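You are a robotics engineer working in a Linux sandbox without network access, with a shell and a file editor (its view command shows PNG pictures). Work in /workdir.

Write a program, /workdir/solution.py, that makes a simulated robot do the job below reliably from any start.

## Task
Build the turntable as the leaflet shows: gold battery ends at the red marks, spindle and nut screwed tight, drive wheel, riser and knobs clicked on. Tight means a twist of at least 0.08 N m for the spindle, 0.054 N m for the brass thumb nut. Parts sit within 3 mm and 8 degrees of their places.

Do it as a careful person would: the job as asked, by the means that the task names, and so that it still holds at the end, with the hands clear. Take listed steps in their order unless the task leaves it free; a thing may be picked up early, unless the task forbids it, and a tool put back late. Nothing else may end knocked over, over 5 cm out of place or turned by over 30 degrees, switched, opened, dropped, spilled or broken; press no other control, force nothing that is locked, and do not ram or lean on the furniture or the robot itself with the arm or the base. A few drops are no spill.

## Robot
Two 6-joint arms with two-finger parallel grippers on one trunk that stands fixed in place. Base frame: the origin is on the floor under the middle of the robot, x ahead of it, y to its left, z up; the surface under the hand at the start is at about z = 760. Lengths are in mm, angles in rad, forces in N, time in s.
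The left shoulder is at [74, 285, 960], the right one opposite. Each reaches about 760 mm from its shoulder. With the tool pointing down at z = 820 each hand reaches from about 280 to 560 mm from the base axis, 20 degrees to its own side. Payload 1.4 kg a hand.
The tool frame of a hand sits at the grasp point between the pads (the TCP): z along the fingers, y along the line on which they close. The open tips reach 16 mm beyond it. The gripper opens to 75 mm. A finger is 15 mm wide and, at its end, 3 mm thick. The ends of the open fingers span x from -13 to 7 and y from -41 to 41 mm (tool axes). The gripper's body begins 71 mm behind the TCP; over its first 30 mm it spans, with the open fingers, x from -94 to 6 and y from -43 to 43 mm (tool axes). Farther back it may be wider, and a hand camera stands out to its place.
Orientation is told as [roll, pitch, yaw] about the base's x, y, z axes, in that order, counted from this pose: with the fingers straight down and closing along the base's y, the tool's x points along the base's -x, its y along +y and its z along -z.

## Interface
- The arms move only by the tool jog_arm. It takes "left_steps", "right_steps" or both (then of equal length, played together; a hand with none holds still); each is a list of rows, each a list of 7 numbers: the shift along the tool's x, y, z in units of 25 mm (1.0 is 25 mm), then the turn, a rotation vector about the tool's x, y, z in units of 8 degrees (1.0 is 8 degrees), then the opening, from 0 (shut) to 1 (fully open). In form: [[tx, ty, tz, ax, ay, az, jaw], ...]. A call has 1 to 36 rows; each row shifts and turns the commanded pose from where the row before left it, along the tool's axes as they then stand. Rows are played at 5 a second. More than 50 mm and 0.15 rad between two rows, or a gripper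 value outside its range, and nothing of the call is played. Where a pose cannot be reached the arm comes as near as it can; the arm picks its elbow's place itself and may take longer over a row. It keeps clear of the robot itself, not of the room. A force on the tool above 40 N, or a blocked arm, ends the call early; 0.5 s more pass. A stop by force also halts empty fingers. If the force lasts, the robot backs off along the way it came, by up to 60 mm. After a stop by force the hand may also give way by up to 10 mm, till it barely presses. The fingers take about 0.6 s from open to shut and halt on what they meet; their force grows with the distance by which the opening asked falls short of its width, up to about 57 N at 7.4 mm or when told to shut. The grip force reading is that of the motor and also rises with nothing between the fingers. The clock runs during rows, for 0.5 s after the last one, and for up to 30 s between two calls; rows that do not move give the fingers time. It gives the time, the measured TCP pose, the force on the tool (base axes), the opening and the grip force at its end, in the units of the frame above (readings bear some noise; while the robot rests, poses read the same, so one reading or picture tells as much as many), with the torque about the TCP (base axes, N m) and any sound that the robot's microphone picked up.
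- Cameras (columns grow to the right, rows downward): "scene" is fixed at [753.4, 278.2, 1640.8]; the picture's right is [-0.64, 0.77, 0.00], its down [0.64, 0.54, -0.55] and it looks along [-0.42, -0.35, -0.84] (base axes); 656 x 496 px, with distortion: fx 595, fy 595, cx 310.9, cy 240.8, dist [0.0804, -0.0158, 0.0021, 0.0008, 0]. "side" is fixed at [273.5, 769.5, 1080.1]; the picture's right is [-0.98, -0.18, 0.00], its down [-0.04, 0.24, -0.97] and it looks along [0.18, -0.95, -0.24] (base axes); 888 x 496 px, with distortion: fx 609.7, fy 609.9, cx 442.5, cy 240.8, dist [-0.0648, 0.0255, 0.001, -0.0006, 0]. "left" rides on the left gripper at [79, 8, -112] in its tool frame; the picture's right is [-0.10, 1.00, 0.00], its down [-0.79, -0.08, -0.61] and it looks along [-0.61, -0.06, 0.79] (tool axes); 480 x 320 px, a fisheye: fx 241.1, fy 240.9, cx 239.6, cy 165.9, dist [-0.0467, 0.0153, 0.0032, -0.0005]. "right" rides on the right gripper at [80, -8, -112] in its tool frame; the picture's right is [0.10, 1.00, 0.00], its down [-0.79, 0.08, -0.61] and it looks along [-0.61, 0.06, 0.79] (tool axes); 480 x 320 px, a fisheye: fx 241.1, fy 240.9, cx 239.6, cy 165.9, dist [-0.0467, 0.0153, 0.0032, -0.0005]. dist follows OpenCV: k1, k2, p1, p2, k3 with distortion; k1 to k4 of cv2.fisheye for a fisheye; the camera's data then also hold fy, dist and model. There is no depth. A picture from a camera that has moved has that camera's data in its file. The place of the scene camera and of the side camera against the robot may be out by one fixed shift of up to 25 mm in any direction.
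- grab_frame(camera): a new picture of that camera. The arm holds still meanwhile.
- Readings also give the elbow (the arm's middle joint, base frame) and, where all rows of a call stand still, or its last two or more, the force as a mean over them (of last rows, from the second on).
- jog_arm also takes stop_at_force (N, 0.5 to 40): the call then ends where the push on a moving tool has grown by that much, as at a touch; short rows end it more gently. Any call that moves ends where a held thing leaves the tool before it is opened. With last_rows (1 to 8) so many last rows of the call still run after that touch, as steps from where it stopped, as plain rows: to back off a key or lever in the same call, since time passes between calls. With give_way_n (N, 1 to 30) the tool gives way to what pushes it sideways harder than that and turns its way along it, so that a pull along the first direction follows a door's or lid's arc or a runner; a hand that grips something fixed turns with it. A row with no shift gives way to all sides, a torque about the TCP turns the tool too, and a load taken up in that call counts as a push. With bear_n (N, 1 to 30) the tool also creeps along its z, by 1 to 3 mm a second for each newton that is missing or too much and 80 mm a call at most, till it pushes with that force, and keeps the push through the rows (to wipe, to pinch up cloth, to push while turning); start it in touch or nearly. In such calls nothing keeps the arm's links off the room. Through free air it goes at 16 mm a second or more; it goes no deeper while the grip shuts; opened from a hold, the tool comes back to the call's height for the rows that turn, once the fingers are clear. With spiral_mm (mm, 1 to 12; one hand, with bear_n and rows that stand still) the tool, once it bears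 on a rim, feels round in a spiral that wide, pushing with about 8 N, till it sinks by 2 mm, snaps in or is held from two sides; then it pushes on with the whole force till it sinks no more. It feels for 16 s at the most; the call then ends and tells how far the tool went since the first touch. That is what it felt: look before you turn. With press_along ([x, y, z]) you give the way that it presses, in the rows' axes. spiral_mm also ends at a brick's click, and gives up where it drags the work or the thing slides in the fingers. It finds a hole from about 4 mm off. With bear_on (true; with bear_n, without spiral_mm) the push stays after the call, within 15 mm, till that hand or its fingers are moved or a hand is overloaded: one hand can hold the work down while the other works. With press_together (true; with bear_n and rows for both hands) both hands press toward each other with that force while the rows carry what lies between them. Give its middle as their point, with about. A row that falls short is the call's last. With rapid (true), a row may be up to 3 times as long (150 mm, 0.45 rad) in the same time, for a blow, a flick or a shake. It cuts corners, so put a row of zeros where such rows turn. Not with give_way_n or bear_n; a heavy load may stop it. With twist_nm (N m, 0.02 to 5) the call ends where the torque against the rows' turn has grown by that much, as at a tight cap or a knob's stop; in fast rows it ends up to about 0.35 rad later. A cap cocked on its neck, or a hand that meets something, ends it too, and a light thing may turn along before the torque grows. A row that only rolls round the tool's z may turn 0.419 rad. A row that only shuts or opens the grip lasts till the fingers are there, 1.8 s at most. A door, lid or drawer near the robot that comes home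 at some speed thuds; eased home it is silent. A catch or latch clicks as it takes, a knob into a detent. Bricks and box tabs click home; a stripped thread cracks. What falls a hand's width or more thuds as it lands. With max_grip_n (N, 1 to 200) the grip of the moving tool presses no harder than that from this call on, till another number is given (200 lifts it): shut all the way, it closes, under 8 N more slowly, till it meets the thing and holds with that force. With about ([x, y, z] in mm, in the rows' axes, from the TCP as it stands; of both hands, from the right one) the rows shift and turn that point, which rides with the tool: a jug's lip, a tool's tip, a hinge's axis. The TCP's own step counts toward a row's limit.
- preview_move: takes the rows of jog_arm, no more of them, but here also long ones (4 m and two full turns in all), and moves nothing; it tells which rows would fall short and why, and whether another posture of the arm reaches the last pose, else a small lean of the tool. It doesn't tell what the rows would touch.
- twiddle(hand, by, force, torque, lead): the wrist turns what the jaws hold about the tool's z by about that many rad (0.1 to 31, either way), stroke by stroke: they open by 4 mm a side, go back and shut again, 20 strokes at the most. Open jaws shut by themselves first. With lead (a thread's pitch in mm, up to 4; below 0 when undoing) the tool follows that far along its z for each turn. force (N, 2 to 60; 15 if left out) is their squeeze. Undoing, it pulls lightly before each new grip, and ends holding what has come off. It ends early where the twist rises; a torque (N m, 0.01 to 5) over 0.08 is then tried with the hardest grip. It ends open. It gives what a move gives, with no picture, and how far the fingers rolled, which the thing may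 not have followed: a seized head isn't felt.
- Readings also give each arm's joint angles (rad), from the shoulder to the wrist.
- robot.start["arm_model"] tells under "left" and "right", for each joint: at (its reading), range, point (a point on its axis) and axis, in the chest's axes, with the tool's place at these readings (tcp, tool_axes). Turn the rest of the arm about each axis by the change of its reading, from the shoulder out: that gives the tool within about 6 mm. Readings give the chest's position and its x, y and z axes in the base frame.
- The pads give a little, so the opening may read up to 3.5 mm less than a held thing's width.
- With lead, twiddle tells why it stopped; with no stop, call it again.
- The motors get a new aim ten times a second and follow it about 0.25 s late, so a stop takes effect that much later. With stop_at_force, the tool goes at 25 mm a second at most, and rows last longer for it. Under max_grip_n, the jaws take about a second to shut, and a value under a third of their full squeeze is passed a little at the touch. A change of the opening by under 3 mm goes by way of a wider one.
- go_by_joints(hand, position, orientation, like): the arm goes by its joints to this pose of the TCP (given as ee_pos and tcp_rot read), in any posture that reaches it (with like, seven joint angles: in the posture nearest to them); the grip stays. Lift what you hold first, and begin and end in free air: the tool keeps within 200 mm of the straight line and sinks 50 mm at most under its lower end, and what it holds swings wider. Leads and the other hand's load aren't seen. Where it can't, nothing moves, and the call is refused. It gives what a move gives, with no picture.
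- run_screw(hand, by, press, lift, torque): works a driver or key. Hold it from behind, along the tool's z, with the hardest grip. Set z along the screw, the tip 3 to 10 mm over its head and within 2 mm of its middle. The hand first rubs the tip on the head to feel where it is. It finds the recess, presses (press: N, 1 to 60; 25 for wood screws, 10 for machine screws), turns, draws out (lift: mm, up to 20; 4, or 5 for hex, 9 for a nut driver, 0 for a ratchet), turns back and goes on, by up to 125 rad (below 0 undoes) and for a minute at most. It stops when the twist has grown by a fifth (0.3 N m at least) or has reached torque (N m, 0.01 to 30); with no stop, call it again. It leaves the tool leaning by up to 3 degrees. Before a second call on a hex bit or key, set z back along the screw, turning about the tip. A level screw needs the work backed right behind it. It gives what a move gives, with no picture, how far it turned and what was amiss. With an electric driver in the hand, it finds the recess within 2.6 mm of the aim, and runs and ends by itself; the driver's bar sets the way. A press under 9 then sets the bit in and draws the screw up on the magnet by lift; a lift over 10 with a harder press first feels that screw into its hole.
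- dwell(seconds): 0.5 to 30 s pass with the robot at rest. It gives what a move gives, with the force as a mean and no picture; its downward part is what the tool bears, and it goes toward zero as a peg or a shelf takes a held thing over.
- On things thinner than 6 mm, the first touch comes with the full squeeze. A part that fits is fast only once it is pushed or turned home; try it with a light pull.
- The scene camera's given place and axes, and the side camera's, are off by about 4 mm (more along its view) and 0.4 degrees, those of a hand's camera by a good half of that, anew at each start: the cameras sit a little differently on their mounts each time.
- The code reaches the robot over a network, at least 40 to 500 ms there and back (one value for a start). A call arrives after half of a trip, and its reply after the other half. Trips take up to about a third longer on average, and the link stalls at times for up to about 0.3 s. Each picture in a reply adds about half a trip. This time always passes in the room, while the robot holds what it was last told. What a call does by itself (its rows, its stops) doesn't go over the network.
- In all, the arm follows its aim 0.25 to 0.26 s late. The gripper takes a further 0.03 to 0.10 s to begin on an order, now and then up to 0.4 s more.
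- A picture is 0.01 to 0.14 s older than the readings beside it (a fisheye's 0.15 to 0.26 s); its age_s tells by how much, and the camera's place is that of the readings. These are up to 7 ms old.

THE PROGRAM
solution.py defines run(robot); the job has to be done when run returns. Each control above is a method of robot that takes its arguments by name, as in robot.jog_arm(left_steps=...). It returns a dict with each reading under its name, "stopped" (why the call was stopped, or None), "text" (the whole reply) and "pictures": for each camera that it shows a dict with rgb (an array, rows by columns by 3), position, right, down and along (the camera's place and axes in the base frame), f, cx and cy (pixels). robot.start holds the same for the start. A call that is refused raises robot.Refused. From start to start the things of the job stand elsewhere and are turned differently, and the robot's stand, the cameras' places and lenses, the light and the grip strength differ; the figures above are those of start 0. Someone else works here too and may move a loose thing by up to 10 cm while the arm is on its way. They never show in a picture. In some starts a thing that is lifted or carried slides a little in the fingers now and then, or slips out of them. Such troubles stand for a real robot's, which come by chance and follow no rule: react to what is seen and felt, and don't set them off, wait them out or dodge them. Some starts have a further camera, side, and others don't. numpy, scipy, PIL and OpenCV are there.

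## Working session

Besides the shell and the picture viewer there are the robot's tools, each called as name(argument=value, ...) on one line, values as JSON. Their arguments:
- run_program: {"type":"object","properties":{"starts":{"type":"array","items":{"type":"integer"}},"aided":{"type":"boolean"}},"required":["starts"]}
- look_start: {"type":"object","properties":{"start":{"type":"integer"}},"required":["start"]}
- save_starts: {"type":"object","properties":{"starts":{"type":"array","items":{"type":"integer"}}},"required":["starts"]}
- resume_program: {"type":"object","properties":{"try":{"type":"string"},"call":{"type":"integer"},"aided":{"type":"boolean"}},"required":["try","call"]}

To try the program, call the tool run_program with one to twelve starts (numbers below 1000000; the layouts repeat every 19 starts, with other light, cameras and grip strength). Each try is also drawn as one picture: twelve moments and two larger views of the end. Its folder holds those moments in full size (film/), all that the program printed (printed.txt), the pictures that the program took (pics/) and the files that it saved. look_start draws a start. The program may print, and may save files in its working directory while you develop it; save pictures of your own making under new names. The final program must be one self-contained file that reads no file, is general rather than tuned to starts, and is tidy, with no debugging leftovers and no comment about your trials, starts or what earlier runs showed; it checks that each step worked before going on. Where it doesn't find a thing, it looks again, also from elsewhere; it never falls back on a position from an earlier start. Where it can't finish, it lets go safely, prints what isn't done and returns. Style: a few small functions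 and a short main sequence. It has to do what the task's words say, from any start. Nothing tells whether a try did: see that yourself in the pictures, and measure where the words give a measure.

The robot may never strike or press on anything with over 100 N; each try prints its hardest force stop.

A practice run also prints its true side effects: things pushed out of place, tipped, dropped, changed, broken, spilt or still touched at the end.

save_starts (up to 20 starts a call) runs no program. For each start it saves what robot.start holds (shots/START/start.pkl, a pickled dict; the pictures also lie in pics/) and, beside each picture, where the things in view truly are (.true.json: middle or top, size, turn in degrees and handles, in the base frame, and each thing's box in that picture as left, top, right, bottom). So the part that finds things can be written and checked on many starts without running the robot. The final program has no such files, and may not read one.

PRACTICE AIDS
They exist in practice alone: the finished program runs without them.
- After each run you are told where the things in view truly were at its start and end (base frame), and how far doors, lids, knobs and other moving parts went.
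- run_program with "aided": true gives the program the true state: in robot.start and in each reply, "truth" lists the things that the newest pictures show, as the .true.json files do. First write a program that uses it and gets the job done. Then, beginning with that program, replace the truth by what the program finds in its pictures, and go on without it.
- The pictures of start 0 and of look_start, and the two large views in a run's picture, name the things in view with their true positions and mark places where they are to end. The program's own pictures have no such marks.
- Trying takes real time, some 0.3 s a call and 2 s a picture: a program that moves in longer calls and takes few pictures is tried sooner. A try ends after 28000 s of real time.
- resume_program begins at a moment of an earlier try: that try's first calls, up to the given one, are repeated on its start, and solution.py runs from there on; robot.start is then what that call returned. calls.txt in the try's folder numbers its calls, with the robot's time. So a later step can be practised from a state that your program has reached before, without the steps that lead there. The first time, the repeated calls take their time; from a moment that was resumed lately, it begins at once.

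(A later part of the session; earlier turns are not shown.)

```bash
cd /workdir && cat src/a_geometry.py src/b_vision.py
```

```text
import contextlib
import copy
import functools
import itertools

import cv2
import numpy as np
from scipy.linalg import block_diag
from scipy.sparse.csgraph import dijkstra
from scipy.spatial import ConvexHull
from scipy.spatial.transform import Rotation

X, Y, Z = np.eye(3)


# ---------------------------------------------------------------- poses

def pose(place=(0, 0, 0), turn=(0, 0, 0)):
    """A 4x4 pose from a place and either a rotation vector or a rotation matrix."""
    result = np.eye(4)
    result[:3, :3] = turn if np.ndim(turn) == 2 else cv2.Rodrigues(np.array(turn, float))[0]
    result[:3, 3] = place
    return result


def poses(places, turns):
    """Many poses from places and rotation vectors."""
    result = np.tile(np.eye(4), (len(turns), 1, 1))
    result[:, :3, :3], result[:, :3, 3] = Rotation.from_rotvec(turns).as_matrix(), places
    return result


def spin(axis, degrees):
    return pose(turn=np.asarray(axis) * np.radians(degrees))


def raised(frame, height):
    return pose(height * Z) @ frame


def inverse(frame):
    return pose(-frame[:3, 3] @ frame[:3, :3], frame[:3, :3].T)


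def apply(frame, points):
    return np.asarray(points, float) @ frame[:3, :3].T + frame[:3, 3]


def turn_of(frame):
    return Rotation.from_matrix(frame[:3, :3]).as_rotvec()


def nudged(frame, twist):
    """The frame shifted by twist[:3] and turned about its own origin by twist[3:]."""
    return pose(frame[:3, 3] + twist[:3], pose(turn=twist[3:])[:3, :3] @ frame[:3, :3])


def twist_between(start, end):
    return np.r_[end[:3, 3] - start[:3, 3], turn_of(end[:3, :3] @ start[:3, :3].T)]


def shifts_within(x, y, z, step):
    """Pure shifts on a grid that reaches so far to either side."""
    places = np.stack(np.meshgrid(*(np.arange(-(far // step), far // step + 1) * step for far in (x, y, z))), -1)
    return poses(places.reshape(-1, 3), np.zeros((places.size // 3, 3)))


def unit(vectors):
    return vectors / (np.linalg.norm(vectors, axis=-1, keepdims=True) + 1e-12)


# ---------------------------------------------------------------- solids

class Block:
    """The convex hull of some corners."""

    def __init__(self, corners, colour):
        self.corners, self.colour = np.array(corners, float), colour
        hull = ConvexHull(self.corners)
        self.planes = np.unique(hull.equations.round(7), axis=0)
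        self.centre = self.corners.mean(0)
        self.radius = np.linalg.norm(self.corners - self.centre, axis=1).max()
        points, tangents = [], []
        creases = {tuple(sorted(set(hull.simplices[i]) & set(hull.simplices[j])))
                   for i, others in enumerate(hull.neighbors) for j in others
                   if hull.equations[i, :3] @ hull.equations[j, :3] < 0.9999}
        for a, b in self.corners[sorted(creases)]:
            count = int(np.linalg.norm(b - a) + 1.37)
            points.append(a + np.outer(np.arange(count) + 0.5, b - a) / count)
            tangents.append(np.tile(unit(b - a), (count, 1)))
        self.points, self.tangents = np.vstack(points), np.vstack(tangents)

    def outline(self, eye):
        return self.points, self.tangents

    def hit(self, eye, rays):
        """How far each ray runs from the eye to the solid; infinite where it misses."""
        slope = rays @ self.planes[:, :3].T + 1e-12
        reach = -(self.planes[:, :3] @ eye + self.planes[:, 3]) / slope
        enter = np.where(slope < 0, reach, 0).max(1)
        leave = np.where(slope > 0, reach, np.inf).min(1)
        return np.where(enter < leave, enter, np.inf)

    def distance(self, points):
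        return (points @ self.planes[:, :3].T + self.planes[:, 3]).max(1)


class Tube:
    """A cylinder along z through the point (x, y), with an optional bore."""

    def __init__(self, outer, bottom, top, colour, bore=0.0, x=0.0, y=0.0):
        self.outer, self.bore, self.colour = outer, bore, colour
        self.half = (top - bottom) / 2
        self.centre = np.array([x, y, (top + bottom) / 2])
        self.radius = np.hypot(outer, self.half)
        points, tangents = [], []
        for radius in filter(None, (outer, bore)):
            angles = np.linspace(0, 2 * np.pi, int(6 * radius + 8.37), endpoint=False)
            ring = np.c_[np.cos(angles), np.sin(angles), 0 * angles]
            points += [self.centre + radius * ring + side * self.half * Z for side in (1, -1)]
            tangents += [np.cross(Z, ring)] * 2
        self.points, self.tangents = np.vstack(points), np.vstack(tangents)

    def outline(self, eye):
        away = eye - self.centre
        spread = np.arccos(min(1.0, self.outer / np.hypot(*away[:2])))
        count = int(2 * self.half + 1.37)
        heights = np.outer((2 * np.arange(count) + 1) / count - 1, self.half * Z)
        flanks = [self.centre + heights + self.outer * np.array([np.cos(angle), np.sin(angle), 0])
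                  for angle in np.arctan2(away[1], away[0]) + np.array([spread, -spread])]
        return np.vstack([self.points, *flanks]), np.vstack([self.tangents, np.tile(Z, (2 * count, 1))])

    def hit(self, eye, rays):
        eye = eye - self.centre
        flat = rays[:, 0] ** 2 + rays[:, 1] ** 2 + 1e-12
        nearest = -(rays[:, :2] @ eye[:2]) / flat

        def chord(radius):
            return np.sqrt(np.maximum(nearest ** 2 - (eye[:2] @ eye[:2] - radius ** 2) / flat, 0))

        caps = (np.array([[self.half], [-self.half]]) - eye[2]) / (rays[:, 2] + 1e-12)
        wall, hole = chord(self.outer), chord(self.bore)
        enter = np.maximum(caps.min(0), nearest - wall)
        enter = np.where(abs(enter - nearest) < hole, nearest + hole, enter)
        return np.where((0 < enter) & (enter < np.minimum(caps.max(0), nearest + wall)), enter, np.inf)

    def distance(self, points):
        points = points - self.centre
        out = np.hypot(points[:, 0], points[:, 1])
        wall = np.maximum(out - self.outer, self.bore - out) if self.bore else out - self.outer
        return np.maximum(wall, abs(points[:, 2]) - self.half)


def box(xs, ys, zs, colour, frame=np.eye(4)):
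    return Block(apply(frame, [(x, y, z) for x in xs for y in ys for z in zs]), colour)


def span(middle, width):
    return middle - width / 2, middle + width / 2


class Thing:
    """Solids that move as one, on their own or riding on a carrier."""

    def __init__(self, name, solids, frame=np.eye(4)):
        self.name, self.solids, self.carrier, self.local = name, solids, None, frame
        self.centres = np.array([solid.centre for solid in solids])
        self.radii = np.array([solid.radius for solid in solids])

    @property
    def frame(self):
        return self.carrier.frame @ self.local if self.carrier else self.local

    @frame.setter
    def frame(self, frame):
        frame = inverse(self.carrier.frame) @ frame if self.carrier else frame
        self.local = pose(frame[:3, 3], turn_of(frame))

    def ride_on(self, carrier):
        frame, self.carrier = self.frame, carrier
        self.frame = frame


def clearance(thing, frame, others, enough):
    """About how near a thing at that frame comes to the others, up to `enough`."""
    for other in others:
        relative = inverse(other.frame) @ frame
        apart = np.linalg.norm(apply(relative, thing.centres)[:, None] - other.centres, axis=2)
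        for solid, near in zip(thing.solids, apart - thing.radii[:, None] - other.radii < enough):
            if near.any():
                points, back = apply(relative, solid.points[::3]), inverse(relative)
                for index in np.flatnonzero(near & (solid.distance(apply(back, other.centres)) < other.radii + enough)):
                    facing = other.solids[index]
                    enough = min(enough, facing.distance(points).min(), solid.distance(apply(back, facing.points[::4])).min())
    return enough


def trace(things, eye, rays):
    """Depth and colour of what each ray meets first; rays that meet nothing get the table's colour."""
    depth, colour = np.full(len(rays), np.inf), np.tile(WOOD, (len(rays), 1))
    for thing in things:
        own_eye, own_rays = apply(inverse(thing.frame), eye), rays @ thing.frame[:3, :3]
        towards = thing.centres - own_eye
        margins = (towards ** 2).sum(1) - thing.radii ** 2
        passing = towards @ own_rays.T > np.where(margins > 0, abs(margins) ** 0.5, -np.inf)[:, None]
        for index in np.flatnonzero(passing.any(1)):
            near, solid = np.flatnonzero(passing[index]), thing.solids[index]
            reach = solid.hit(own_eye, own_rays[near])
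            first = reach < depth[near]
            depth[near[first]], colour[near[first]] = reach[first], solid.colour
    return depth, colour


# Red, green, blue and how far the brightness depends on what the surface mirrors.
WOOD, GREEN = (97, 87, 71, 0.), (77, 100, 84, 0.)
WHITE, CHALK, BLACK, SLATE = (155, 154, 150, 0.), (156, 155, 151, 0.), (37, 38, 38, 0.), (63, 65, 68, 0.)
RED, ORANGE, YELLOW = (140, 52, 50, 0.), (155, 84, 37, .5), (196, 166, 45, 0.)
BLUE, PINE, GILT = (55, 86, 140, 0.), (28, 69, 40, 0.), (75, 80, 35, 0.)
BRASS, STEEL, POLISH = (140, 110, 37, .5), (135, 135, 135, 1.), (100, 100, 100, .8)
GREY, LEAD, BRONZE = (96, 97, 101, .7), (52, 53, 52, .7), (66, 48, 14, .7)
from a_geometry import *


# ---------------------------------------------------------------- pictures

EDGE_BIAS = 0.4


def tint(colours):
    """Colours on a scale where hue counts for much and brightness for little."""
    colours = np.asarray(colours, np.float32)[..., :3] + 12
    brightness = colours.mean(-1, keepdims=True)
    return colours / brightness + 0.06 * np.log(brightness)


class Picture:
    """A camera picture with its lens; `frame` is where the camera is believed to have been."""

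    def __init__(self, data):
        self.focal = np.array([data["f"], data.get("fy", data["f"])])
        self.middle = np.array([data["cx"], data["cy"]])
        self.fisheye = data.get("model") == "fisheye"
        self.bend = np.array(data.get("dist", np.zeros(5)), float)
        axes = Rotation.from_matrix(np.transpose([data["right"], data["down"], data["along"]]))
        self.frame = self.told = pose(data["position"], axes.as_matrix())
        rgb = np.asarray(data["rgb"], np.float32)
        self.rgb = 120 * rgb / (cv2.GaussianBlur(rgb.mean(2), (0, 0), 12)[..., None] + 20)
        self.green = (rgb[..., 1] > 1.15 * rgb[..., 0]) & (rgb[..., 1] > 1.05 * rgb[..., 2]) & (rgb[..., 1] > 50)
        self.tints = tint(rgb * GREEN[:3] / np.median(rgb[self.green], axis=0) if self.green.sum() > 2000 else rgb)
        self.smooth = cv2.GaussianBlur(self.rgb, (0, 0), 0.6)
        self.blind, self.odd, self.blurred = np.zeros(rgb.shape[:2], np.uint8), None, {}

    def pixels(self, points):
        x, y, z = np.moveaxis(apply(inverse(self.frame), points), -1, 0)
        k = self.bend
        if self.fisheye:
            out = np.hypot(x, y) + 1e-9
            angle = np.arctan2(out, z)
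            scale = angle * np.polyval([*k[::-1], 1], angle ** 2) / out
            return np.stack([x * scale, y * scale], -1) * self.focal + self.middle
        x, y = x / np.maximum(z, 1), y / np.maximum(z, 1)
        out = np.minimum(x * x + y * y, 1.5)
        scale = np.polyval([k[4], k[1], k[0], 1], out) + 2 * (k[2] * y + k[3] * x)
        return np.stack([x * scale + k[3] * out, y * scale + k[2] * out], -1) * self.focal + self.middle

    def shows(self, pixels):
        height, width = self.blind.shape
        column = np.clip(np.rint(pixels[..., 0]), 0, width - 1).astype(int)
        row = np.clip(np.rint(pixels[..., 1]), 0, height - 1).astype(int)
        inside = (column > 2) & (column < width - 3) & (row > 2) & (row < height - 3)
        if self.fisheye:
            inside &= np.hypot(column - width / 2, row - height / 2) < 0.49 * width
        return inside & (self.blind[row, column] == 0)

    def sample(self, pixels, image=None, method=cv2.INTER_CUBIC):
        """Colours at a two-dimensional array of pixel positions."""
        return cv2.remap(self.smooth if image is None else image, pixels.astype(np.float32), None,
                         method, borderMode=cv2.BORDER_REPLICATE)

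    def trace(self, things, points):
        """Depth and colour of what the camera should see of the things in the directions of these points."""
        return trace(things, self.frame[:3, 3], unit(points - self.frame[:3, 3]))

    def slopes(self, blur):
        if blur not in self.blurred:
            image = cv2.GaussianBlur(self.rgb, (0, 0), blur)
            self.blurred[blur] = cv2.Sobel(image, -1, 1, 0) / 8, cv2.Sobel(image, -1, 0, 1) / 8
        return self.blurred[blur]

    def mark_oddities(self, things):
        """Note in `odd` how foreign each pixel of a hand camera is to the known things; below 0 where it bears them out."""
        pixels, angles = np.stack(np.indices(self.blind.shape)[::-1], -1), np.linspace(0, 1.5, 200)
        flat = (pixels - self.middle) / self.focal
        angle = np.interp(np.linalg.norm(flat, axis=2, keepdims=True), angles * np.polyval([*self.bend[::-1], 1], angles ** 2), angles)
        rays = np.dstack([unit(flat) * np.sin(angle), np.cos(angle)]) @ self.frame[:3, :3].T
        shown, known = self.shows(pixels) & (rays[..., 2] < -0.6), np.zeros((*self.blind.shape, 4))
        known[shown] = trace(things, self.frame[:3, 3], rays[shown])[1]
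        seen, usual = cv2.GaussianBlur(self.tints, (0, 0), 0.7), tint(known)
        grounds = np.array([(known == colour).all(2) for colour in (WHITE, GREEN, WOOD, SLATE)])
        for ground in filter(np.any, grounds):
            usual[ground] += np.median((seen - usual)[ground], axis=0).clip(-0.03, 0.03)
        low, high = (bound(usual, cv2.getStructuringElement(cv2.MORPH_ELLIPSE, (7, 7))) for bound in (cv2.erode, cv2.dilate))
        even = (low == high).all(2)
        leeway = np.select([*grounds & even, (known == BLACK).all(2)], (0.07, 0.07, 0.16, 0.07, 0.11), 0.2)
        roughness = np.linalg.norm(np.dstack(self.slopes(0.8)), axis=2) / 16 * (grounds & even).any(0)
        odds = np.hypot(np.linalg.norm(seen - seen.clip(low, high), axis=2) / leeway, roughness) ** 4
        self.odd = cv2.GaussianBlur(np.float32(shown * rays[..., 2] ** 2 * (odds / (odds + 1) - 0.3 * even)), (0, 0), 1)

    def odd_at(self, points):
        return self.sample(self.pixels(points), self.odd, cv2.INTER_LINEAR)

    def cover(self, thing):
        """Leave out what this thing hides."""
        for solid in thing.solids:
            corners = self.pixels(apply(thing.frame, solid.points[::2]))
            cv2.fillConvexPoly(self.blind, cv2.convexHull(np.rint(corners).astype(np.int32)), 1)
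        self.blind = cv2.dilate(self.blind, np.ones((7, 7), np.uint8))


class Edges:
    """Points on those edges of `things` that a picture should show, with the step in colour across each."""

    def __init__(self, picture, things, others=(), spacing=2.0):
        self.picture, self.things = picture, list(things)
        eye, everything = picture.frame[:3, 3], [*things, *others]
        outlines = [(number, *solid.outline(apply(inverse(thing.frame), eye)))
                    for number, thing in enumerate(things) for solid in thing.solids]
        self.owner = np.concatenate([np.full(len(points), number) for number, points, _ in outlines])
        self.local = np.vstack([np.stack([points, points + 0.1 * along], 1) for _, points, along in outlines])
        points, pixels, _ = self.lay()
        tangents = unit(self.local[:, 1] - self.local[:, 0])
        stretch = np.cumsum(np.linalg.norm(tangents - np.roll(tangents, 1, 0), axis=1)
                            + (np.linalg.norm(self.local - np.roll(self.local, 1, 0), axis=(1, 2)) > 3)).astype(int)
        rays = unit(points[:, 0] - eye)
        across = np.cross(rays, unit(points[:, 1] - points[:, 0]))
        keep = np.flatnonzero(picture.shows(pixels) & (np.linalg.norm(across, axis=1) > 0.2))
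        keep = keep[trace(everything, eye, rays[keep])[0] > np.linalg.norm(points[keep, 0] - eye, axis=1) - 0.3]
        sides = rays[keep] + np.multiply.outer([-1.2, -0.1, 0.1, 1.2], unit(across[keep])) / picture.focal[0]
        colours = trace(everything, eye, unit(sides).reshape(-1, 3))[1].reshape(4, len(keep), 4)
        steps = np.linalg.norm(np.diff(colours, axis=0), axis=2)
        clean = np.flatnonzero((steps[1] > 15) & (np.maximum(steps[0], steps[2]) < 0.5 * steps[1]))
        clean = clean[np.unique(np.rint(pixels[keep[clean]] / spacing) @ (1, 4096), return_index=True)[1]]
        self.owner, self.local = self.owner[keep[clean]], self.local[keep[clean]]
        self.stretches = 1.0 * (np.unique(stretch[keep[clean]])[:, None] == stretch[keep[clean]])
        self.expect_steps(*colours[1:3, clean])

    def expect_steps(self, before, after):
        """Note the steps between these colours. Where their hues differ only the hue counts, as shade does not change it."""
        hue_step = unit(after[:, :3]) - unit(before[:, :3])
        self.shine = np.maximum(before, after)[:, 3:]
        metal_on_mat = ((before == GREEN) | (after == GREEN)).all(1, keepdims=True) & (self.shine > 0.6)
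        self.by_hue = metal_on_mat | (np.linalg.norm(hue_step, axis=1, keepdims=True) > 0.16)
        self.step = unit(np.where(self.by_hue, hue_step, (after - before)[:, :3]))

    def lay(self):
        """The edge points in the room (each with a neighbour along its edge), their pixels and pixel normals."""
        frames = np.array([thing.frame for thing in self.things])[self.owner]
        points = self.local @ frames[:, :3, :3].transpose(0, 2, 1) + frames[:, None, :3, 3]
        pixels = self.picture.pixels(points)
        return points, pixels[:, 0], unit((pixels[:, 1] - pixels[:, 0])[:, ::-1] * (-1, 1))

    def likeness(self, slopes):
        """How well colour slopes (points by samples by colours) agree with the expected steps."""
        size = np.linalg.norm(slopes, axis=-1)
        agreed = np.maximum(np.einsum("ijk,ik->ij", slopes, self.step), 0)
        return np.where(self.by_hue, agreed + (2 * size) ** 0.5 * self.shine ** 4, np.maximum(agreed ** 2 / (size + 1e-6), size * self.shine ** 2))

    def measure(self, pixels, normals, reach):
        """Offset along the normal to the best edge within reach, and that edge's strength."""
        offsets = np.arange(-reach - 1, reach + 1.01, 0.5)
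        line = pixels[:, None] + offsets[:, None] * normals[:, None]
        aside = normals[:, None, ::-1] * (-0.6, 0.6)
        profile = (self.picture.sample(line + aside) + self.picture.sample(line - aside)) / 2
        score = self.likeness(profile[:, 2:] - profile[:, :-2])
        left, middle, right = score[:, :-2], score[:, 1:-1], score[:, 2:]
        offsets = offsets[2:-2]
        peaks = middle * ((middle >= left) & (middle > right))
        best = np.arange(len(pixels)), np.argmax(peaks * np.exp(-(offsets / reach) ** 2), axis=1)
        finer = 0.25 * (left[best] - right[best]) / (left[best] - 2 * middle[best] + right[best] - 1e-6)
        return offsets[best[1]] + np.clip(finer, -0.5, 0.5), peaks[best]

    def align(self, doubts, reaches=(5, 3, 2), priors=None):
        """Move the camera and the things in `doubts` (body: covariance of its pose) till the edges fit.

        Gives the covariances that remain, and notes in `found` which edge points the picture bears out."""
        self.found = np.zeros(len(self.owner), bool)
        if len(self.owner) < 8:
            return doubts
        spread, priors = block_diag(*doubts.values()), priors or [body.frame for body in doubts]
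        moved = np.concatenate([twist_between(prior, body.frame) for prior, body in zip(priors, doubts)])
        for reach in reaches:
            points, pixels, normals = self.lay()
            offsets, strength = self.measure(pixels, normals, reach)
            shift = ((self.picture.pixels(points[:, :1] + np.eye(3) / 100) - pixels[:, None]) * normals[:, None]).sum(2)
            slopes = 100 * np.hstack([np.c_[shift, np.cross(points[:, 0] - body.frame[:3, 3], shift)]
                                      * self.carried_by(body)[:, None] for body in doubts])
            offsets = offsets + slopes @ moved
            for scale in (reach, reach / 2, reach / 4, reach / 4):
                weights = 4 * strength ** 2 / (strength ** 2 + 60) / (1 + ((offsets - slopes @ moved) / scale) ** 2) ** 2
                pulls = slopes.T * weights
                pulls -= pulls @ self.stretches.T / (self.stretches @ weights + EDGE_BIAS ** -2) @ self.stretches * weights
                remaining = np.linalg.solve(np.eye(len(moved)) + spread @ pulls @ slopes, spread)
                moved = remaining @ pulls @ offsets
            for body, prior, twist in zip(doubts, priors, moved.reshape(-1, 6)):
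                body.frame = nudged(prior, twist)
        self.found = (abs(offsets - slopes @ moved) < 0.9) & (strength > 3)
        return {body: remaining[6 * i:6 * i + 6, 6 * i:6 * i + 6] for i, body in enumerate(doubts)}

    def carried_by(self, body):
        if body is self.picture:
            return np.full(len(self.owner), -1)
        return np.array([body in (thing, thing.carrier) for thing in self.things])[self.owner]

    def scores(self, motions, blur):
        """How well the edges match the blurred picture, from 0 to 1, after each of these motions."""
        if len(self.owner) < 8:
            return np.zeros(len(motions))
        if len(motions) > 1500:
            return np.concatenate([self.scores(half, blur) for half in np.array_split(motions, 2)])
        points, _, normals = self.lay()
        pixels = self.picture.pixels((motions[:, :3, :3] @ points[:, 0].T).transpose(2, 0, 1) + motions[:, :3, 3])
        slopes = sum(self.picture.sample(pixels, image, cv2.INTER_LINEAR) * normal[:, None, None].astype(np.float32)
                     for image, normal in zip(self.picture.slopes(blur), normals.T))
        strength = self.likeness(slopes) * self.picture.shows(pixels)
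        return (strength / (strength + 8 / blur)).sum(0) / (len(strength) + 10)

    def share(self, thing=None, credit=0):
        """The part of a thing's edge points, or of all, that the last alignment found, with so many more counted as found."""
        found = self.found if thing is None else self.found[self.carried_by(thing)]
        return (found.sum() + credit) / max(len(found) + credit, 12)


def doubt(shift, degrees):
    """A pose covariance from the likely shifts and turns, each one number or one for each axis."""
    return np.diag(np.r_[np.ones(3) * shift, np.ones(3) * np.radians(degrees)] ** 2)
```

```bash
cd /workdir && cat src/c_kit.py src/d_arm.py
```

```text
from b_vision import *


# ---------------------------------------------------------------- the kit

TABLE_TOP, MAT_TOP, FLOOR = 760, 9, 19
MAT_HALF = np.array([118.5, 348, 0])
LYING, DOWN = spin(Y, 90), spin(Y, 180)
TIP, PAD, OPEN = 16, 12 * Z, 75
ROLLER_STANDS = [pose((81.5, y, 22.5)) @ LYING for y in (-142, -198, -254, -310)]
BATTERY_STANDS = [pose((-72.7, y, 18.7)) @ LYING for y in (-141, -193)]


def forks(frame, foot, top, apart, colour):
    """The two notched uprights that carry a roller's axle."""
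    return [box(span(x, 2.6), ys, zs, colour, frame) for x in (apart, -apart) for ys, zs in
            (((-5.8, 5.8), (foot, top - 5.5)), ((2.7, 5.8), (top - 5.5, top)), ((-5.8, -2.7), (top - 5.5, top)))]


def cradle(x, y, foot, top, apart, colour):
    """The four ribs that hold a battery."""
    return [box(span(x + along, 5.5), span(y + aside, 2.6), (foot, top), colour)
            for along in (18, -18) for aside in (apart, -apart)]


def make_room(frame):
    """The table, the leaflet's easel behind the mat and the far corners, where other things may stand."""
    easel = [(x + 0.55 * z, y, z) for x in (150, 300) for y in (-340, 340) for z in (0, 330)]
    corners = [box((50, 300), (460 * side, 600 * side), (0, 40), WOOD) for side in (1, -1)]
    return Thing("room", [box((-300, 300), (-600, 600), (-30, 0), WOOD), Block(easel, WHITE), *corners], frame)


def make_stand(frame):
    """The beam that carries the arms and their feet, from the point between the shoulders."""
    feet = [Tube(50, -98, 50, BLACK, y=y) for y in (300, -300)]
    return Thing("stand", [box((-100, 100), (-440, 440), (-180, -98), BLACK), *feet], frame)


def make_mat(frame):
    solids = [box(span(-0.35, 236), span(0, 696), (8, MAT_TOP), GREEN),
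              box(span(-0.35, 238), span(0, 698), (0, 8), WOOD),
              box(span(7.7, 12), span(-312, 47), (MAT_TOP, 18), WOOD),
              Tube(7.9, 11, 22, WOOD, 4.1, 7.4, -252), Tube(7.9, MAT_TOP, 11, WOOD, 0, 7.4, -252)]
    solids += [Tube(6, MAT_TOP, 17, WOOD, x=-92.2, y=y) for y in (140, 195)]
    for stand in ROLLER_STANDS:
        solids += forks(pose(stand[:3, 3] * (1, 1, 0)), MAT_TOP, 27, 7.5, WOOD)
    for stand in BATTERY_STANDS:
        x, y = stand[:2, 3]
        solids += cradle(x, y, MAT_TOP, 17, 10, WOOD)
        solids += [box(span(x + along, 5.5), span(y, 20), (MAT_TOP, 11.5), WOOD) for along in (18, -18)]
    return Thing("mat", solids, frame)


def make_base(frame):
    solids = [Tube(85.8, 14.1, 28.9, CHALK, 82.8), Tube(83.8, 15, FLOOR, WHITE),
              box((-120, -84), (-47.9, 47.9), (14.1, 27.6), WHITE),
              Tube(10.7, FLOOR, 30.5, BRASS, 5), Tube(15.3, FLOOR, 24.8, BLACK, 12.4, x=60),
              box(span(-50, 9.6), span(0, 47.4), (FLOOR, 26.2), BLACK)]
    for side in (1, -1):
        solids += [Tube(5.3, FLOOR, FLOOR + 0.1, RED, x=-19 * side, y=54 * side),
                   Tube(2.7, 27.6, 38.1, STEEL, x=-101, y=24 * side), *cradle(0, 36 * side, FLOOR, 26.4, 9, BLACK)]
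        solids += [box(span(x, 1), span(36 * side, 10), (FLOOR, 33.5), CHALK) for x in (26.2, -26.2)]
    for angle in (45, 135, 225, 315):
        solids += forks(spin(Z, angle) @ pose(58 * X), FLOOR, 39.8, 7.1, BLACK)
    return Thing("base", solids, frame)


class Part(Thing):
    """A part, built round its own z, with its `site` on the base and the `depth` by which it goes in there.

    It is gripped across `width`: a part that stands with the fingertips down to `grip` over its foot,
    a part that lies (`grip` is None) at its middle. The last two grips take it by its ends, to get it out
    of a tight spot. Some parts come on a `stand` on the mat."""

    def __init__(self, name, solids, site, depth, width, grip=None, stand=None, joint="loose", weight=0):
        super().__init__(name, solids, None)
        self.site, self.depth, self.width, self.stand, self.joint, self.weight = site, depth, width, stand, joint, weight
        self.points, self.turns = np.vstack([solid.points for solid in solids]), 0
        self.middle = (self.points[:, 2].min() + self.points[:, 2].max()) / 2 * Z
        self.bulk, self.size = np.percentile(np.linalg.norm(self.points - self.middle, axis=1), (50, 100))
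        self.area = ConvexHull(self.points).area / 4
        turns = [spin(Z, angle) for angle in range(0, 360, 10)]
        grips = [self.grip_at(grip, angle) for angle in range(-180, 180, 5)]
        if name == "roller":
            turns += [turn @ DOWN for turn in turns]
        if name == "board":
            turns, grips = turns[:1], grips + [spin(Z, 180) @ each for each in grips]
        grips += [pose(self.middle) @ spin(X, angle) @ pose(-PAD) for angle in (90, -90)]
        self.holds = np.array(turns) @ np.array(grips)[:, None]

    def ghost(self, frame):
        return Thing(self.name, self.solids, frame)

    def width_in(self, hold):
        return round(np.ptp(self.points[:, 2])) if abs(hold[2, 1]) > 0.5 else self.width

    def grip_at(self, grip, angle):
        """The tool's pose on the part when it is tilted by this angle about the line between its pads."""
        aside = np.clip((45 - (45 - angle) % 90) / 11, -2.3, 2.3)
        tool = spin(Y, 180 - angle) @ pose(-PAD - aside * X)
        if grip is None:
            return tool
        corners = apply(tool, [(-6, 0, TIP), (6.5, 0, TIP)])[:, 2]
        held = self.points[abs(np.hypot(*self.points.T[:2]) - self.width / 2) < 1, 2]
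        waist = (held.min() + held.max()) / 2
        return raised(tool, np.interp(abs(angle), (60, 90, 120), (grip - corners.min(), waist, 2 * waist - grip - corners.max())))

    def resting(self, tilt):
        """The part's pose when it is tilted by so many degrees and touches a flat ground, its middle over the origin."""
        frame = spin(Y, tilt) @ pose(-self.middle)
        return raised(frame, -apply(frame, self.points)[:, 2].min())

    def stable_tilts(self):
        """The tilts at which it stays on a flat ground."""
        furthest = {"board": 359, "platter": 0}.get(self.name, 180)
        heights = [apply(self.resting(tilt), self.middle)[2] for tilt in range(-1, furthest + 2)]
        return [tilt for tilt in range(furthest + 1) if not tilt or heights[tilt + 1] < min(heights[tilt], heights[tilt + 2])]


def make_parts():
    """The parts in the leaflet's order."""
    roller = [Tube(10.8, -4.1, 4.1, ORANGE), Tube(1.6, -13, 13, STEEL)]
    battery = [Tube(6.7, -24.2, 10.6, BLACK), Tube(6.7, 10.6, 24.2, BRASS)]
    board = [box(span(0, 1.6), span(0, 39.6), (0, 25.6), PINE), box((-4.2, 0), (-13.2, -4.8), (10, 21.5), BLUE),
             box((-2.4, 0), (3.5, 15), (11.2, 19.8), BLACK), box((-0.9, 0.9), (-17.3, 17.3), (0, 5.5), GILT)]
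    motor = [Tube(11.7, 0, 15.6, STEEL), Tube(11.8, 2.3, 5.6, RED), Tube(11.7, 15.6, 15.7, POLISH), Tube(1.3, 15.6, 25, STEEL)]
    wheel = [Tube(14.6, 0, 9.4, BLACK), Tube(9.9, -0.1, 9.5, YELLOW)]
    spindle = [Tube(10, 10.7, 20.9, STEEL), Tube(10, 20.9, 21, POLISH), Tube(3.9, 0, 60, STEEL)]
    bearing = [Tube(10.8, 0, 7, STEEL, 4), Tube(9, -0.1, 7.1, RED, 6)]
    platter = [Tube(78.7, 0, 13.6, SLATE), Tube(19.6, 13.6, 25.6, BLACK, 4.2)]
    nut = [Tube(11.9, 0, 11.9, BRONZE, 4.2), Tube(11.85, 11, 12, BRASS, 4.25)]
    knob = [Tube(8.8, 0.1, 14.5, LEAD), Tube(8.75, 0, 14.6, GREY)]
    riser = [Tube(24.5, 0, 35, WHITE), Tube(21.9, 30, 35.1, SLATE)]
    return [*(Part("roller", roller, spin(Z, angle) @ pose((58, 0, 37)) @ LYING, 14, 22, stand=stand)
              for angle, stand in zip((45, 135, 315, 225), ROLLER_STANDS)),
            *(Part("battery", battery, spin(Z, angle) @ pose((0, -36, 26)) @ LYING, 14.5, 14, stand=stand, joint="snug")
              for angle, stand in zip((180, 0), BATTERY_STANDS)),
            Part("board", board, pose((-50, 0, 20)), 7, 40, 12, pose((7.5, -312, 11)), "snug"),
            Part("motor", motor, pose((60, 0, FLOOR)), 6, 24, 8, joint="snug"),
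            Part("wheel", wheel, pose((60, 0, 36)), 8, 30, 2, joint="click"),
            Part("spindle", spindle, pose(20 * Z), 11, 21, 14, joint="screw"),
            Part("bearing", bearing, pose(41.5 * Z), 38.5, 22, 0.5, pose((-92.2, 140, 17))),
            Part("platter", platter, pose(39 * Z), 30, 40, 16, weight=1),
            Part("washer", [Tube(9.8, 0, 4, BLUE, 4)], pose(65 * Z), 15, 20, 0.5, pose((-92.2, 195, 17))),
            Part("nut", nut, pose(70 * Z), 10, 24, 3, joint="screw"),
            *(Part("knob", knob, pose((-101, y, 30)), 8, 19, 4, joint="click") for y in (24, -24)),
            Part("riser", riser, pose(53 * Z), 12, 49, 18, joint="click")]
from c_kit import *


# ---------------------------------------------------------------- the arms

AXES = np.array([Z, Y, Y, Y, X, Z])
LINKS = np.array([(20, 0, 0), (0, 0, 264), (245, 0, 60), (0, 0, -74), (0, 0, 0), (-44, 0, -166.3)])
LOWEST, HIGHEST = np.radians([(-100, -15, -68, -175, -85, -115), (100, 115, 70, -5, 85, 115)])
STIFFNESS = np.array([80, 80, 80, 10, 10, 10]) * 1000.0
LAG = np.radians([0.44, 0.76, 0.47, 0.35, 0.38, 0.4])
BACKLASH, WINDUP = np.radians([0.12, 0, 0, 0, 0.04, 0.04]), np.array([0.1, 0.09, 0.04, 0.05, 0.05, 0.05])
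TRIMMERS = [1, 3, 4]


def forward(joints):
    """The tool's pose, from the shoulder."""
    frame = np.eye(4)
    for axis, link, angle in zip(AXES, LINKS, joints):
        frame = frame @ pose(turn=axis * angle)
        frame[:3, 3] += frame[:3, :3] @ link
    return frame @ DOWN


def backward(frames):
    """The joint angles for tool poses from the shoulder; the elbow is stretched for those too far away."""
    axes = frames[..., :3, :3] @ DOWN[:3, :3]
    x, y, z = np.moveaxis(frames[..., :3, 3] - axes @ LINKS[5], -1, 0)
    heading = np.arctan2(y, x)
    turned = (axes[..., 0, :] + 1j * axes[..., 1, :]) * np.exp(-1j * heading)[..., None]
    pitch = np.arctan2(turned.real[..., 2], axes[..., 2, 2])
    wrist = z + 1j * (np.hypot(x, y) - LINKS[0, 0]) - LINKS[3, 2] * np.exp(1j * pitch)
    upper, fore = LINKS[1, 2], LINKS[2, 2] + 1j * LINKS[2, 0]
    bend = np.arccos(np.clip((abs(wrist) ** 2 - upper ** 2 - abs(fore) ** 2) / (2 * upper * abs(fore)), -1, 1))
    shoulder, elbow = np.angle(wrist / (upper + abs(fore) * np.exp(1j * bend))), bend - np.angle(fore)
    return np.stack([heading, shoulder, elbow, pitch - shoulder - elbow, -np.arcsin(turned.imag[..., 2].clip(-1, 1)),
                     np.arctan2(turned.imag[..., 0], turned.imag[..., 1])], -1)


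def rates(function, values):
    """The twist of a pose for a unit change in each of the values that it depends on."""
    frame = function(values)
    return np.transpose([twist_between(frame, function(values + step)) for step in np.eye(len(values)) * 1e-5]) / 1e-5


def strides(start, end, stride):
    """Into how many rows a move between two poses is to be cut."""
    twist = twist_between(start, end)
    return int(max(np.linalg.norm(twist[:3]) / stride, np.linalg.norm(twist[3:]) / 0.135)) + 1


@functools.cache
def make_hand(gap, body=False):
    """The gripper at this opening, in the tool's axes: what its own camera sees of it, or its body with the camera."""
    cuts = [(TIP, 5.7, -6, 0, 2.7), (-8, 6.8, -25, 0.7, 6.5), (-18, 6.9, -33.5, 1.2, 9.5),
            (-45, 7.1, -58.5, 2.6, 20.7), (-62, 7.3, -78, 3.5, 26.5)]
    solids = [box((-100, 10), span(0, max(gap + 54, 84)), (-72, -62), BLACK), box((-94, 10), (-43, 43), (-100, -72), BLACK)]
    if body:
        solids += [Tube(32, -200, -100, BLACK, x=-44), box((-14, 70), (-12, 12), (-128, -116), BLACK),
                   Block([(x, y, z) for x, z in ((70, -122), (88, -104), (106, -122), (88, -140)) for y in (-21, 21)], BLACK)]
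    else:
        solids += [Block([(x, side * (gap / 2 + y), z) for z, front, back, inner, outer in pair
                          for x in (front, back) for y in (inner, outer)], BLACK)
                   for side in (1, -1) for pair in zip(cuts, cuts[1:])]
    return Thing("hand", solids)


class Mishap(Exception):
    """A step did not go as it should."""


def expect(condition, complaint):
    if not condition:
        raise Mishap(complaint)


class Arm:
    """One arm. Its readings are off; `error` holds what its camera has shown about that: for each joint
    an offset, a play that changes as it moves and a sag that grows with its angle, and the shoulder's pose."""

    PLAY = np.radians([0.06, 0.06, 0.07, 0.14, 0.14, 0.14])
    FIRST_DOUBT = block_diag(np.diag(np.r_[np.radians([3, 1, 1, 4, 4, 4]), PLAY, [0.003] * 3, 0.02, 0.02, 0.003] ** 2),
                             doubt((35, 35, 12), (0.3, 1.3, 0)))

    def __init__(self, robot, side):
        self.robot, self.side, self.sign = robot, side, 1 if side == "left" else -1
        self.shoulder = np.add(robot.start["chest position"], (60, 300 * self.sign, 0))
        self.home = backward(pose((215, 120 * self.sign, 70)) @ DOWN)
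        self.stand = make_stand(pose(-300 * self.sign * Y))
        self.error, self.doubt = np.zeros(24), self.FIRST_DOUBT
        self.heard, self.burden, self.failures = "", 0, []
        self.note(robot.start)
        self.seen_at, self.opening = self.joints, OPEN
        self.mount = self.told_mount = inverse(self.frame) @ Picture(robot.start["pictures"][side]).told
        self.mount_twists = []

    def note(self, reply, aim=None):
        """Take in the readings. They come from the motors, which lead the joints where they pull toward an aim."""
        turn = Rotation.from_euler("xyz", reply[f"{self.side}_tcp_rot"]).as_matrix()
        motors = backward(pose(reply[f"{self.side}_ee_pos"] - self.shoulder, turn) @ DOWN)
        self.aim = motors if aim is None else aim
        self.joints = motors - WINDUP * (self.aim - motors) - BACKLASH * np.tanh((self.aim - motors) / np.radians(0.18))
        self.gap, self.reply = reply[f"{self.side}_finger_gap"], reply
        self.heard += str(reply.get("heard", ""))

    # Where the tool truly is.

    @staticmethod
    def gearing(error):
        leverage = np.eye(6)
        leverage[2, 1] = leverage[3, 1:3] = 1
        return np.eye(6) + error[12:18, None] * leverage

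    def tool(self, joints, error=None):
        error = self.error if error is None else error
        return nudged(pose(self.shoulder), error[18:]) @ forward(self.gearing(error) @ joints + error[:6] + error[6:12])

    @property
    def frame(self):
        return self.tool(self.joints)

    def solve(self, frames):
        joints = backward(inverse(nudged(pose(self.shoulder), self.error[18:])) @ frames)
        return (joints - self.error[:6] - self.error[6:12]) @ np.linalg.inv(self.gearing(self.error)).T

    def strain(self, frames):
        """How near the joints come at these tool poses to where a move has failed, or to the ends of their ranges."""
        joints = self.solve(frames)
        slack = np.degrees(np.minimum(joints - LOWEST, HIGHEST - joints).min(-1))
        elbow = np.degrees(joints[..., 2] - LOWEST[2]) + 8
        shunned = sum(4 * np.exp(-12 * ((joints - failure) ** 2).sum(-1)) for failure in self.failures)
        return np.where(slack > 2, (15 / slack.clip(1)) ** 2 + (40 / elbow.clip(1)) ** 2 + shunned, np.inf)

    # The hand's camera.

    def fit_mount(self, data):
        """Find how the camera sits on its mount from where it sees the fingers."""
        picture, hand = Picture(data), make_hand(round(self.gap))
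        picture.frame, picture.blind[215:] = self.told_mount, 1
        shifts = shifts_within(8, 8, 8, 2)
        picture.frame = inverse(shifts[Edges(picture, [hand], spacing=4).scores(shifts, 1.5).argmax()]) @ picture.frame
        edges = Edges(picture, [hand])
        edges.align({picture: doubt(2, 0.2)}, (4, 3, 2))
        if edges.share() > 0.6:
            self.mount_twists.append(twist_between(self.told_mount, picture.frame))
            self.mount = nudged(self.told_mount, np.median(self.mount_twists, axis=0))

    def picture(self):
        """A new picture, with the covariance of the pose it is believed to be taken from."""
        data = self.robot.grab_frame(camera=self.side)["pictures"][self.side]
        if self.opening == OPEN and len(self.mount_twists) < 7:
            self.fit_mount(data)
        picture = Picture(data)
        picture.frame = self.mount
        picture.cover(make_hand(round(self.gap)))
        kept = np.ones(24)
        kept[6:12] = 0.8 * np.exp(-2 * np.linalg.norm(self.joints - self.seen_at))
        self.error, self.doubt, self.seen_at = self.error * kept, self.doubt * np.outer(kept, kept), self.joints
        self.doubt[6:12, 6:12] += np.diag(self.PLAY ** 2 * (1 - kept[6] ** 2))
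        picture.frame = self.frame @ self.mount
        self.slopes = rates(lambda error: self.tool(self.joints, error) @ self.mount, self.error)
        return picture, self.slopes @ self.doubt @ self.slopes.T

    def learn(self, camera, before, after):
        """Take in that the last picture put the camera there and narrowed its covariance."""
        gain = self.doubt @ self.slopes.T @ np.linalg.inv(before)
        self.doubt = self.doubt - gain @ (before - after) @ gain.T
        for _ in range(3):
            self.error = self.error + gain @ twist_between(self.frame @ self.mount, camera)

    # Moving.

    def jump(self, joints):
        """Go by the joints to an aim that does not depend on the earlier ones; tells whether the robot could."""
        frame = pose(self.shoulder) @ forward(joints) @ DOWN
        try:
            self.note(self.robot.go_by_joints(hand=self.side, position=frame[:3, 3].tolist(),
                                              orientation=Rotation.from_matrix(frame[:3, :3]).as_euler("xyz").tolist(),
                                              like=self.reply[f"{self.side}_joint angles"]), joints)
        except self.robot.Refused:
            return False
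        return True

    def play(self, path, then_shut=False, **options):
        """Aim at each of these joint angles in turn, five a second, with more in between where they are far apart."""
        aims = [self.aim]
        for aim in np.clip(path, LOWEST - 0.05, HIGHEST + 0.05):
            aims += list(np.linspace(aims[-1], aim, 1 + strides(forward(aims[-1]), forward(aim), 40))[1:])
        steps = [inverse(forward(start)) @ forward(end) for start, end in zip(aims, aims[1:])]
        rows = [np.r_[step[:3, 3] / 25, np.degrees(turn_of(step)) / 8, self.opening / OPEN].tolist() for step in steps]
        if then_shut:
            self.opening, rows = 0, [*rows, [0] * 7]
        for first in range(0, len(rows), 36):
            reply = self.robot.jog_arm(**{f"{self.side}_steps": rows[first:first + 36]}, **options)
            trouble = reply["stopped"] or next((key for key in reply if "out of reach" in key), None)
            self.note(reply, None if trouble else aims[-1])
            if trouble:
                self.jump(self.joints)
                raise Mishap(trouble)

    def follow(self, path, force=0, **options):
        """Take the joints along a path, each aimed ahead by the lag that its friction causes, pushing down with a force."""
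        aims = path + LAG * np.clip(np.diff([self.joints, *path], axis=0) / np.radians(0.1), -1, 1)
        self.play(aims + [self.bend(joints, force) for joints in path], **options)

    def line(self, start, end, stride=8):
        """Joint angles along the straight line between two tool poses."""
        parts = np.linspace(0, 1, 1 + strides(start, end, stride))[1:]
        return self.solve(np.array([nudged(start, part * twist_between(start, end)) for part in parts]))

    def glide(self, *frames, stride=8):
        self.follow(np.vstack([self.line(start, end, stride) for start, end in zip((self.frame, *frames), frames)]))

    def levers(self, point, joints=None):
        """How far a point of the tool moves for a unit turn of each joint."""
        return rates(lambda angles: self.tool(angles) @ pose(point), self.joints if joints is None else joints)[:3]

    def bend(self, joints, force):
        """How far the aim must lie beyond the joints for the pads to bear their burden and push down with this force."""
        return (self.burden - force) * self.levers(PAD, joints)[2] / STIFFNESS if force != self.burden else np.zeros(6)

    def settle(self, frame, point, upright, level):
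        """Trim the shoulder and the wrist till a point of the tool is within so many mm of where `frame` has it."""
        stuck, bend = np.zeros(6), self.bend(self.joints, 0)
        for _ in range(7):
            levers, step, before = self.levers(point)[:, TRIMMERS], np.zeros(6), self.joints
            turns = np.linalg.solve(levers, apply(frame, point) - apply(self.frame, point))
            step[TRIMMERS] = turns * (abs(turns) * np.linalg.norm(levers, axis=0) > (upright, level, level))
            if not step.any() or stuck.max() > 3:
                return
            stuck *= np.sign(step) == np.sign(self.aim - bend - before)
            aim = np.where(step, before + bend + step + np.sign(step) * LAG * (1 + 0.4 * stuck), self.aim)
            if not self.jump(aim):
                self.play([aim])
            stuck += (self.joints - before) * np.sign(step) < abs(step) / 2

    def press(self, force):
        """Push straight down from where the tool rests with this force, or as hard as the robot allows, and let up again."""
        rest, bend = self.joints, self.bend(self.joints, force)
        with contextlib.suppress(Mishap):
            self.play(rest + np.outer([0.25, 0.5, 0.75, 1, 1, 1], bend))
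            self.play(self.joints + np.outer([0.5, 0], bend))
        expect(self.gap > 5, "it has slipped")

    def open(self, gap):
        """Let up every push and open the fingers."""
        self.opening, self.burden = min(gap, OPEN), 0
        self.play([self.joints] * 2, max_grip_n=200)

    def shut(self, force):
        self.play([self.joints], then_shut=True, max_grip_n=force)
```

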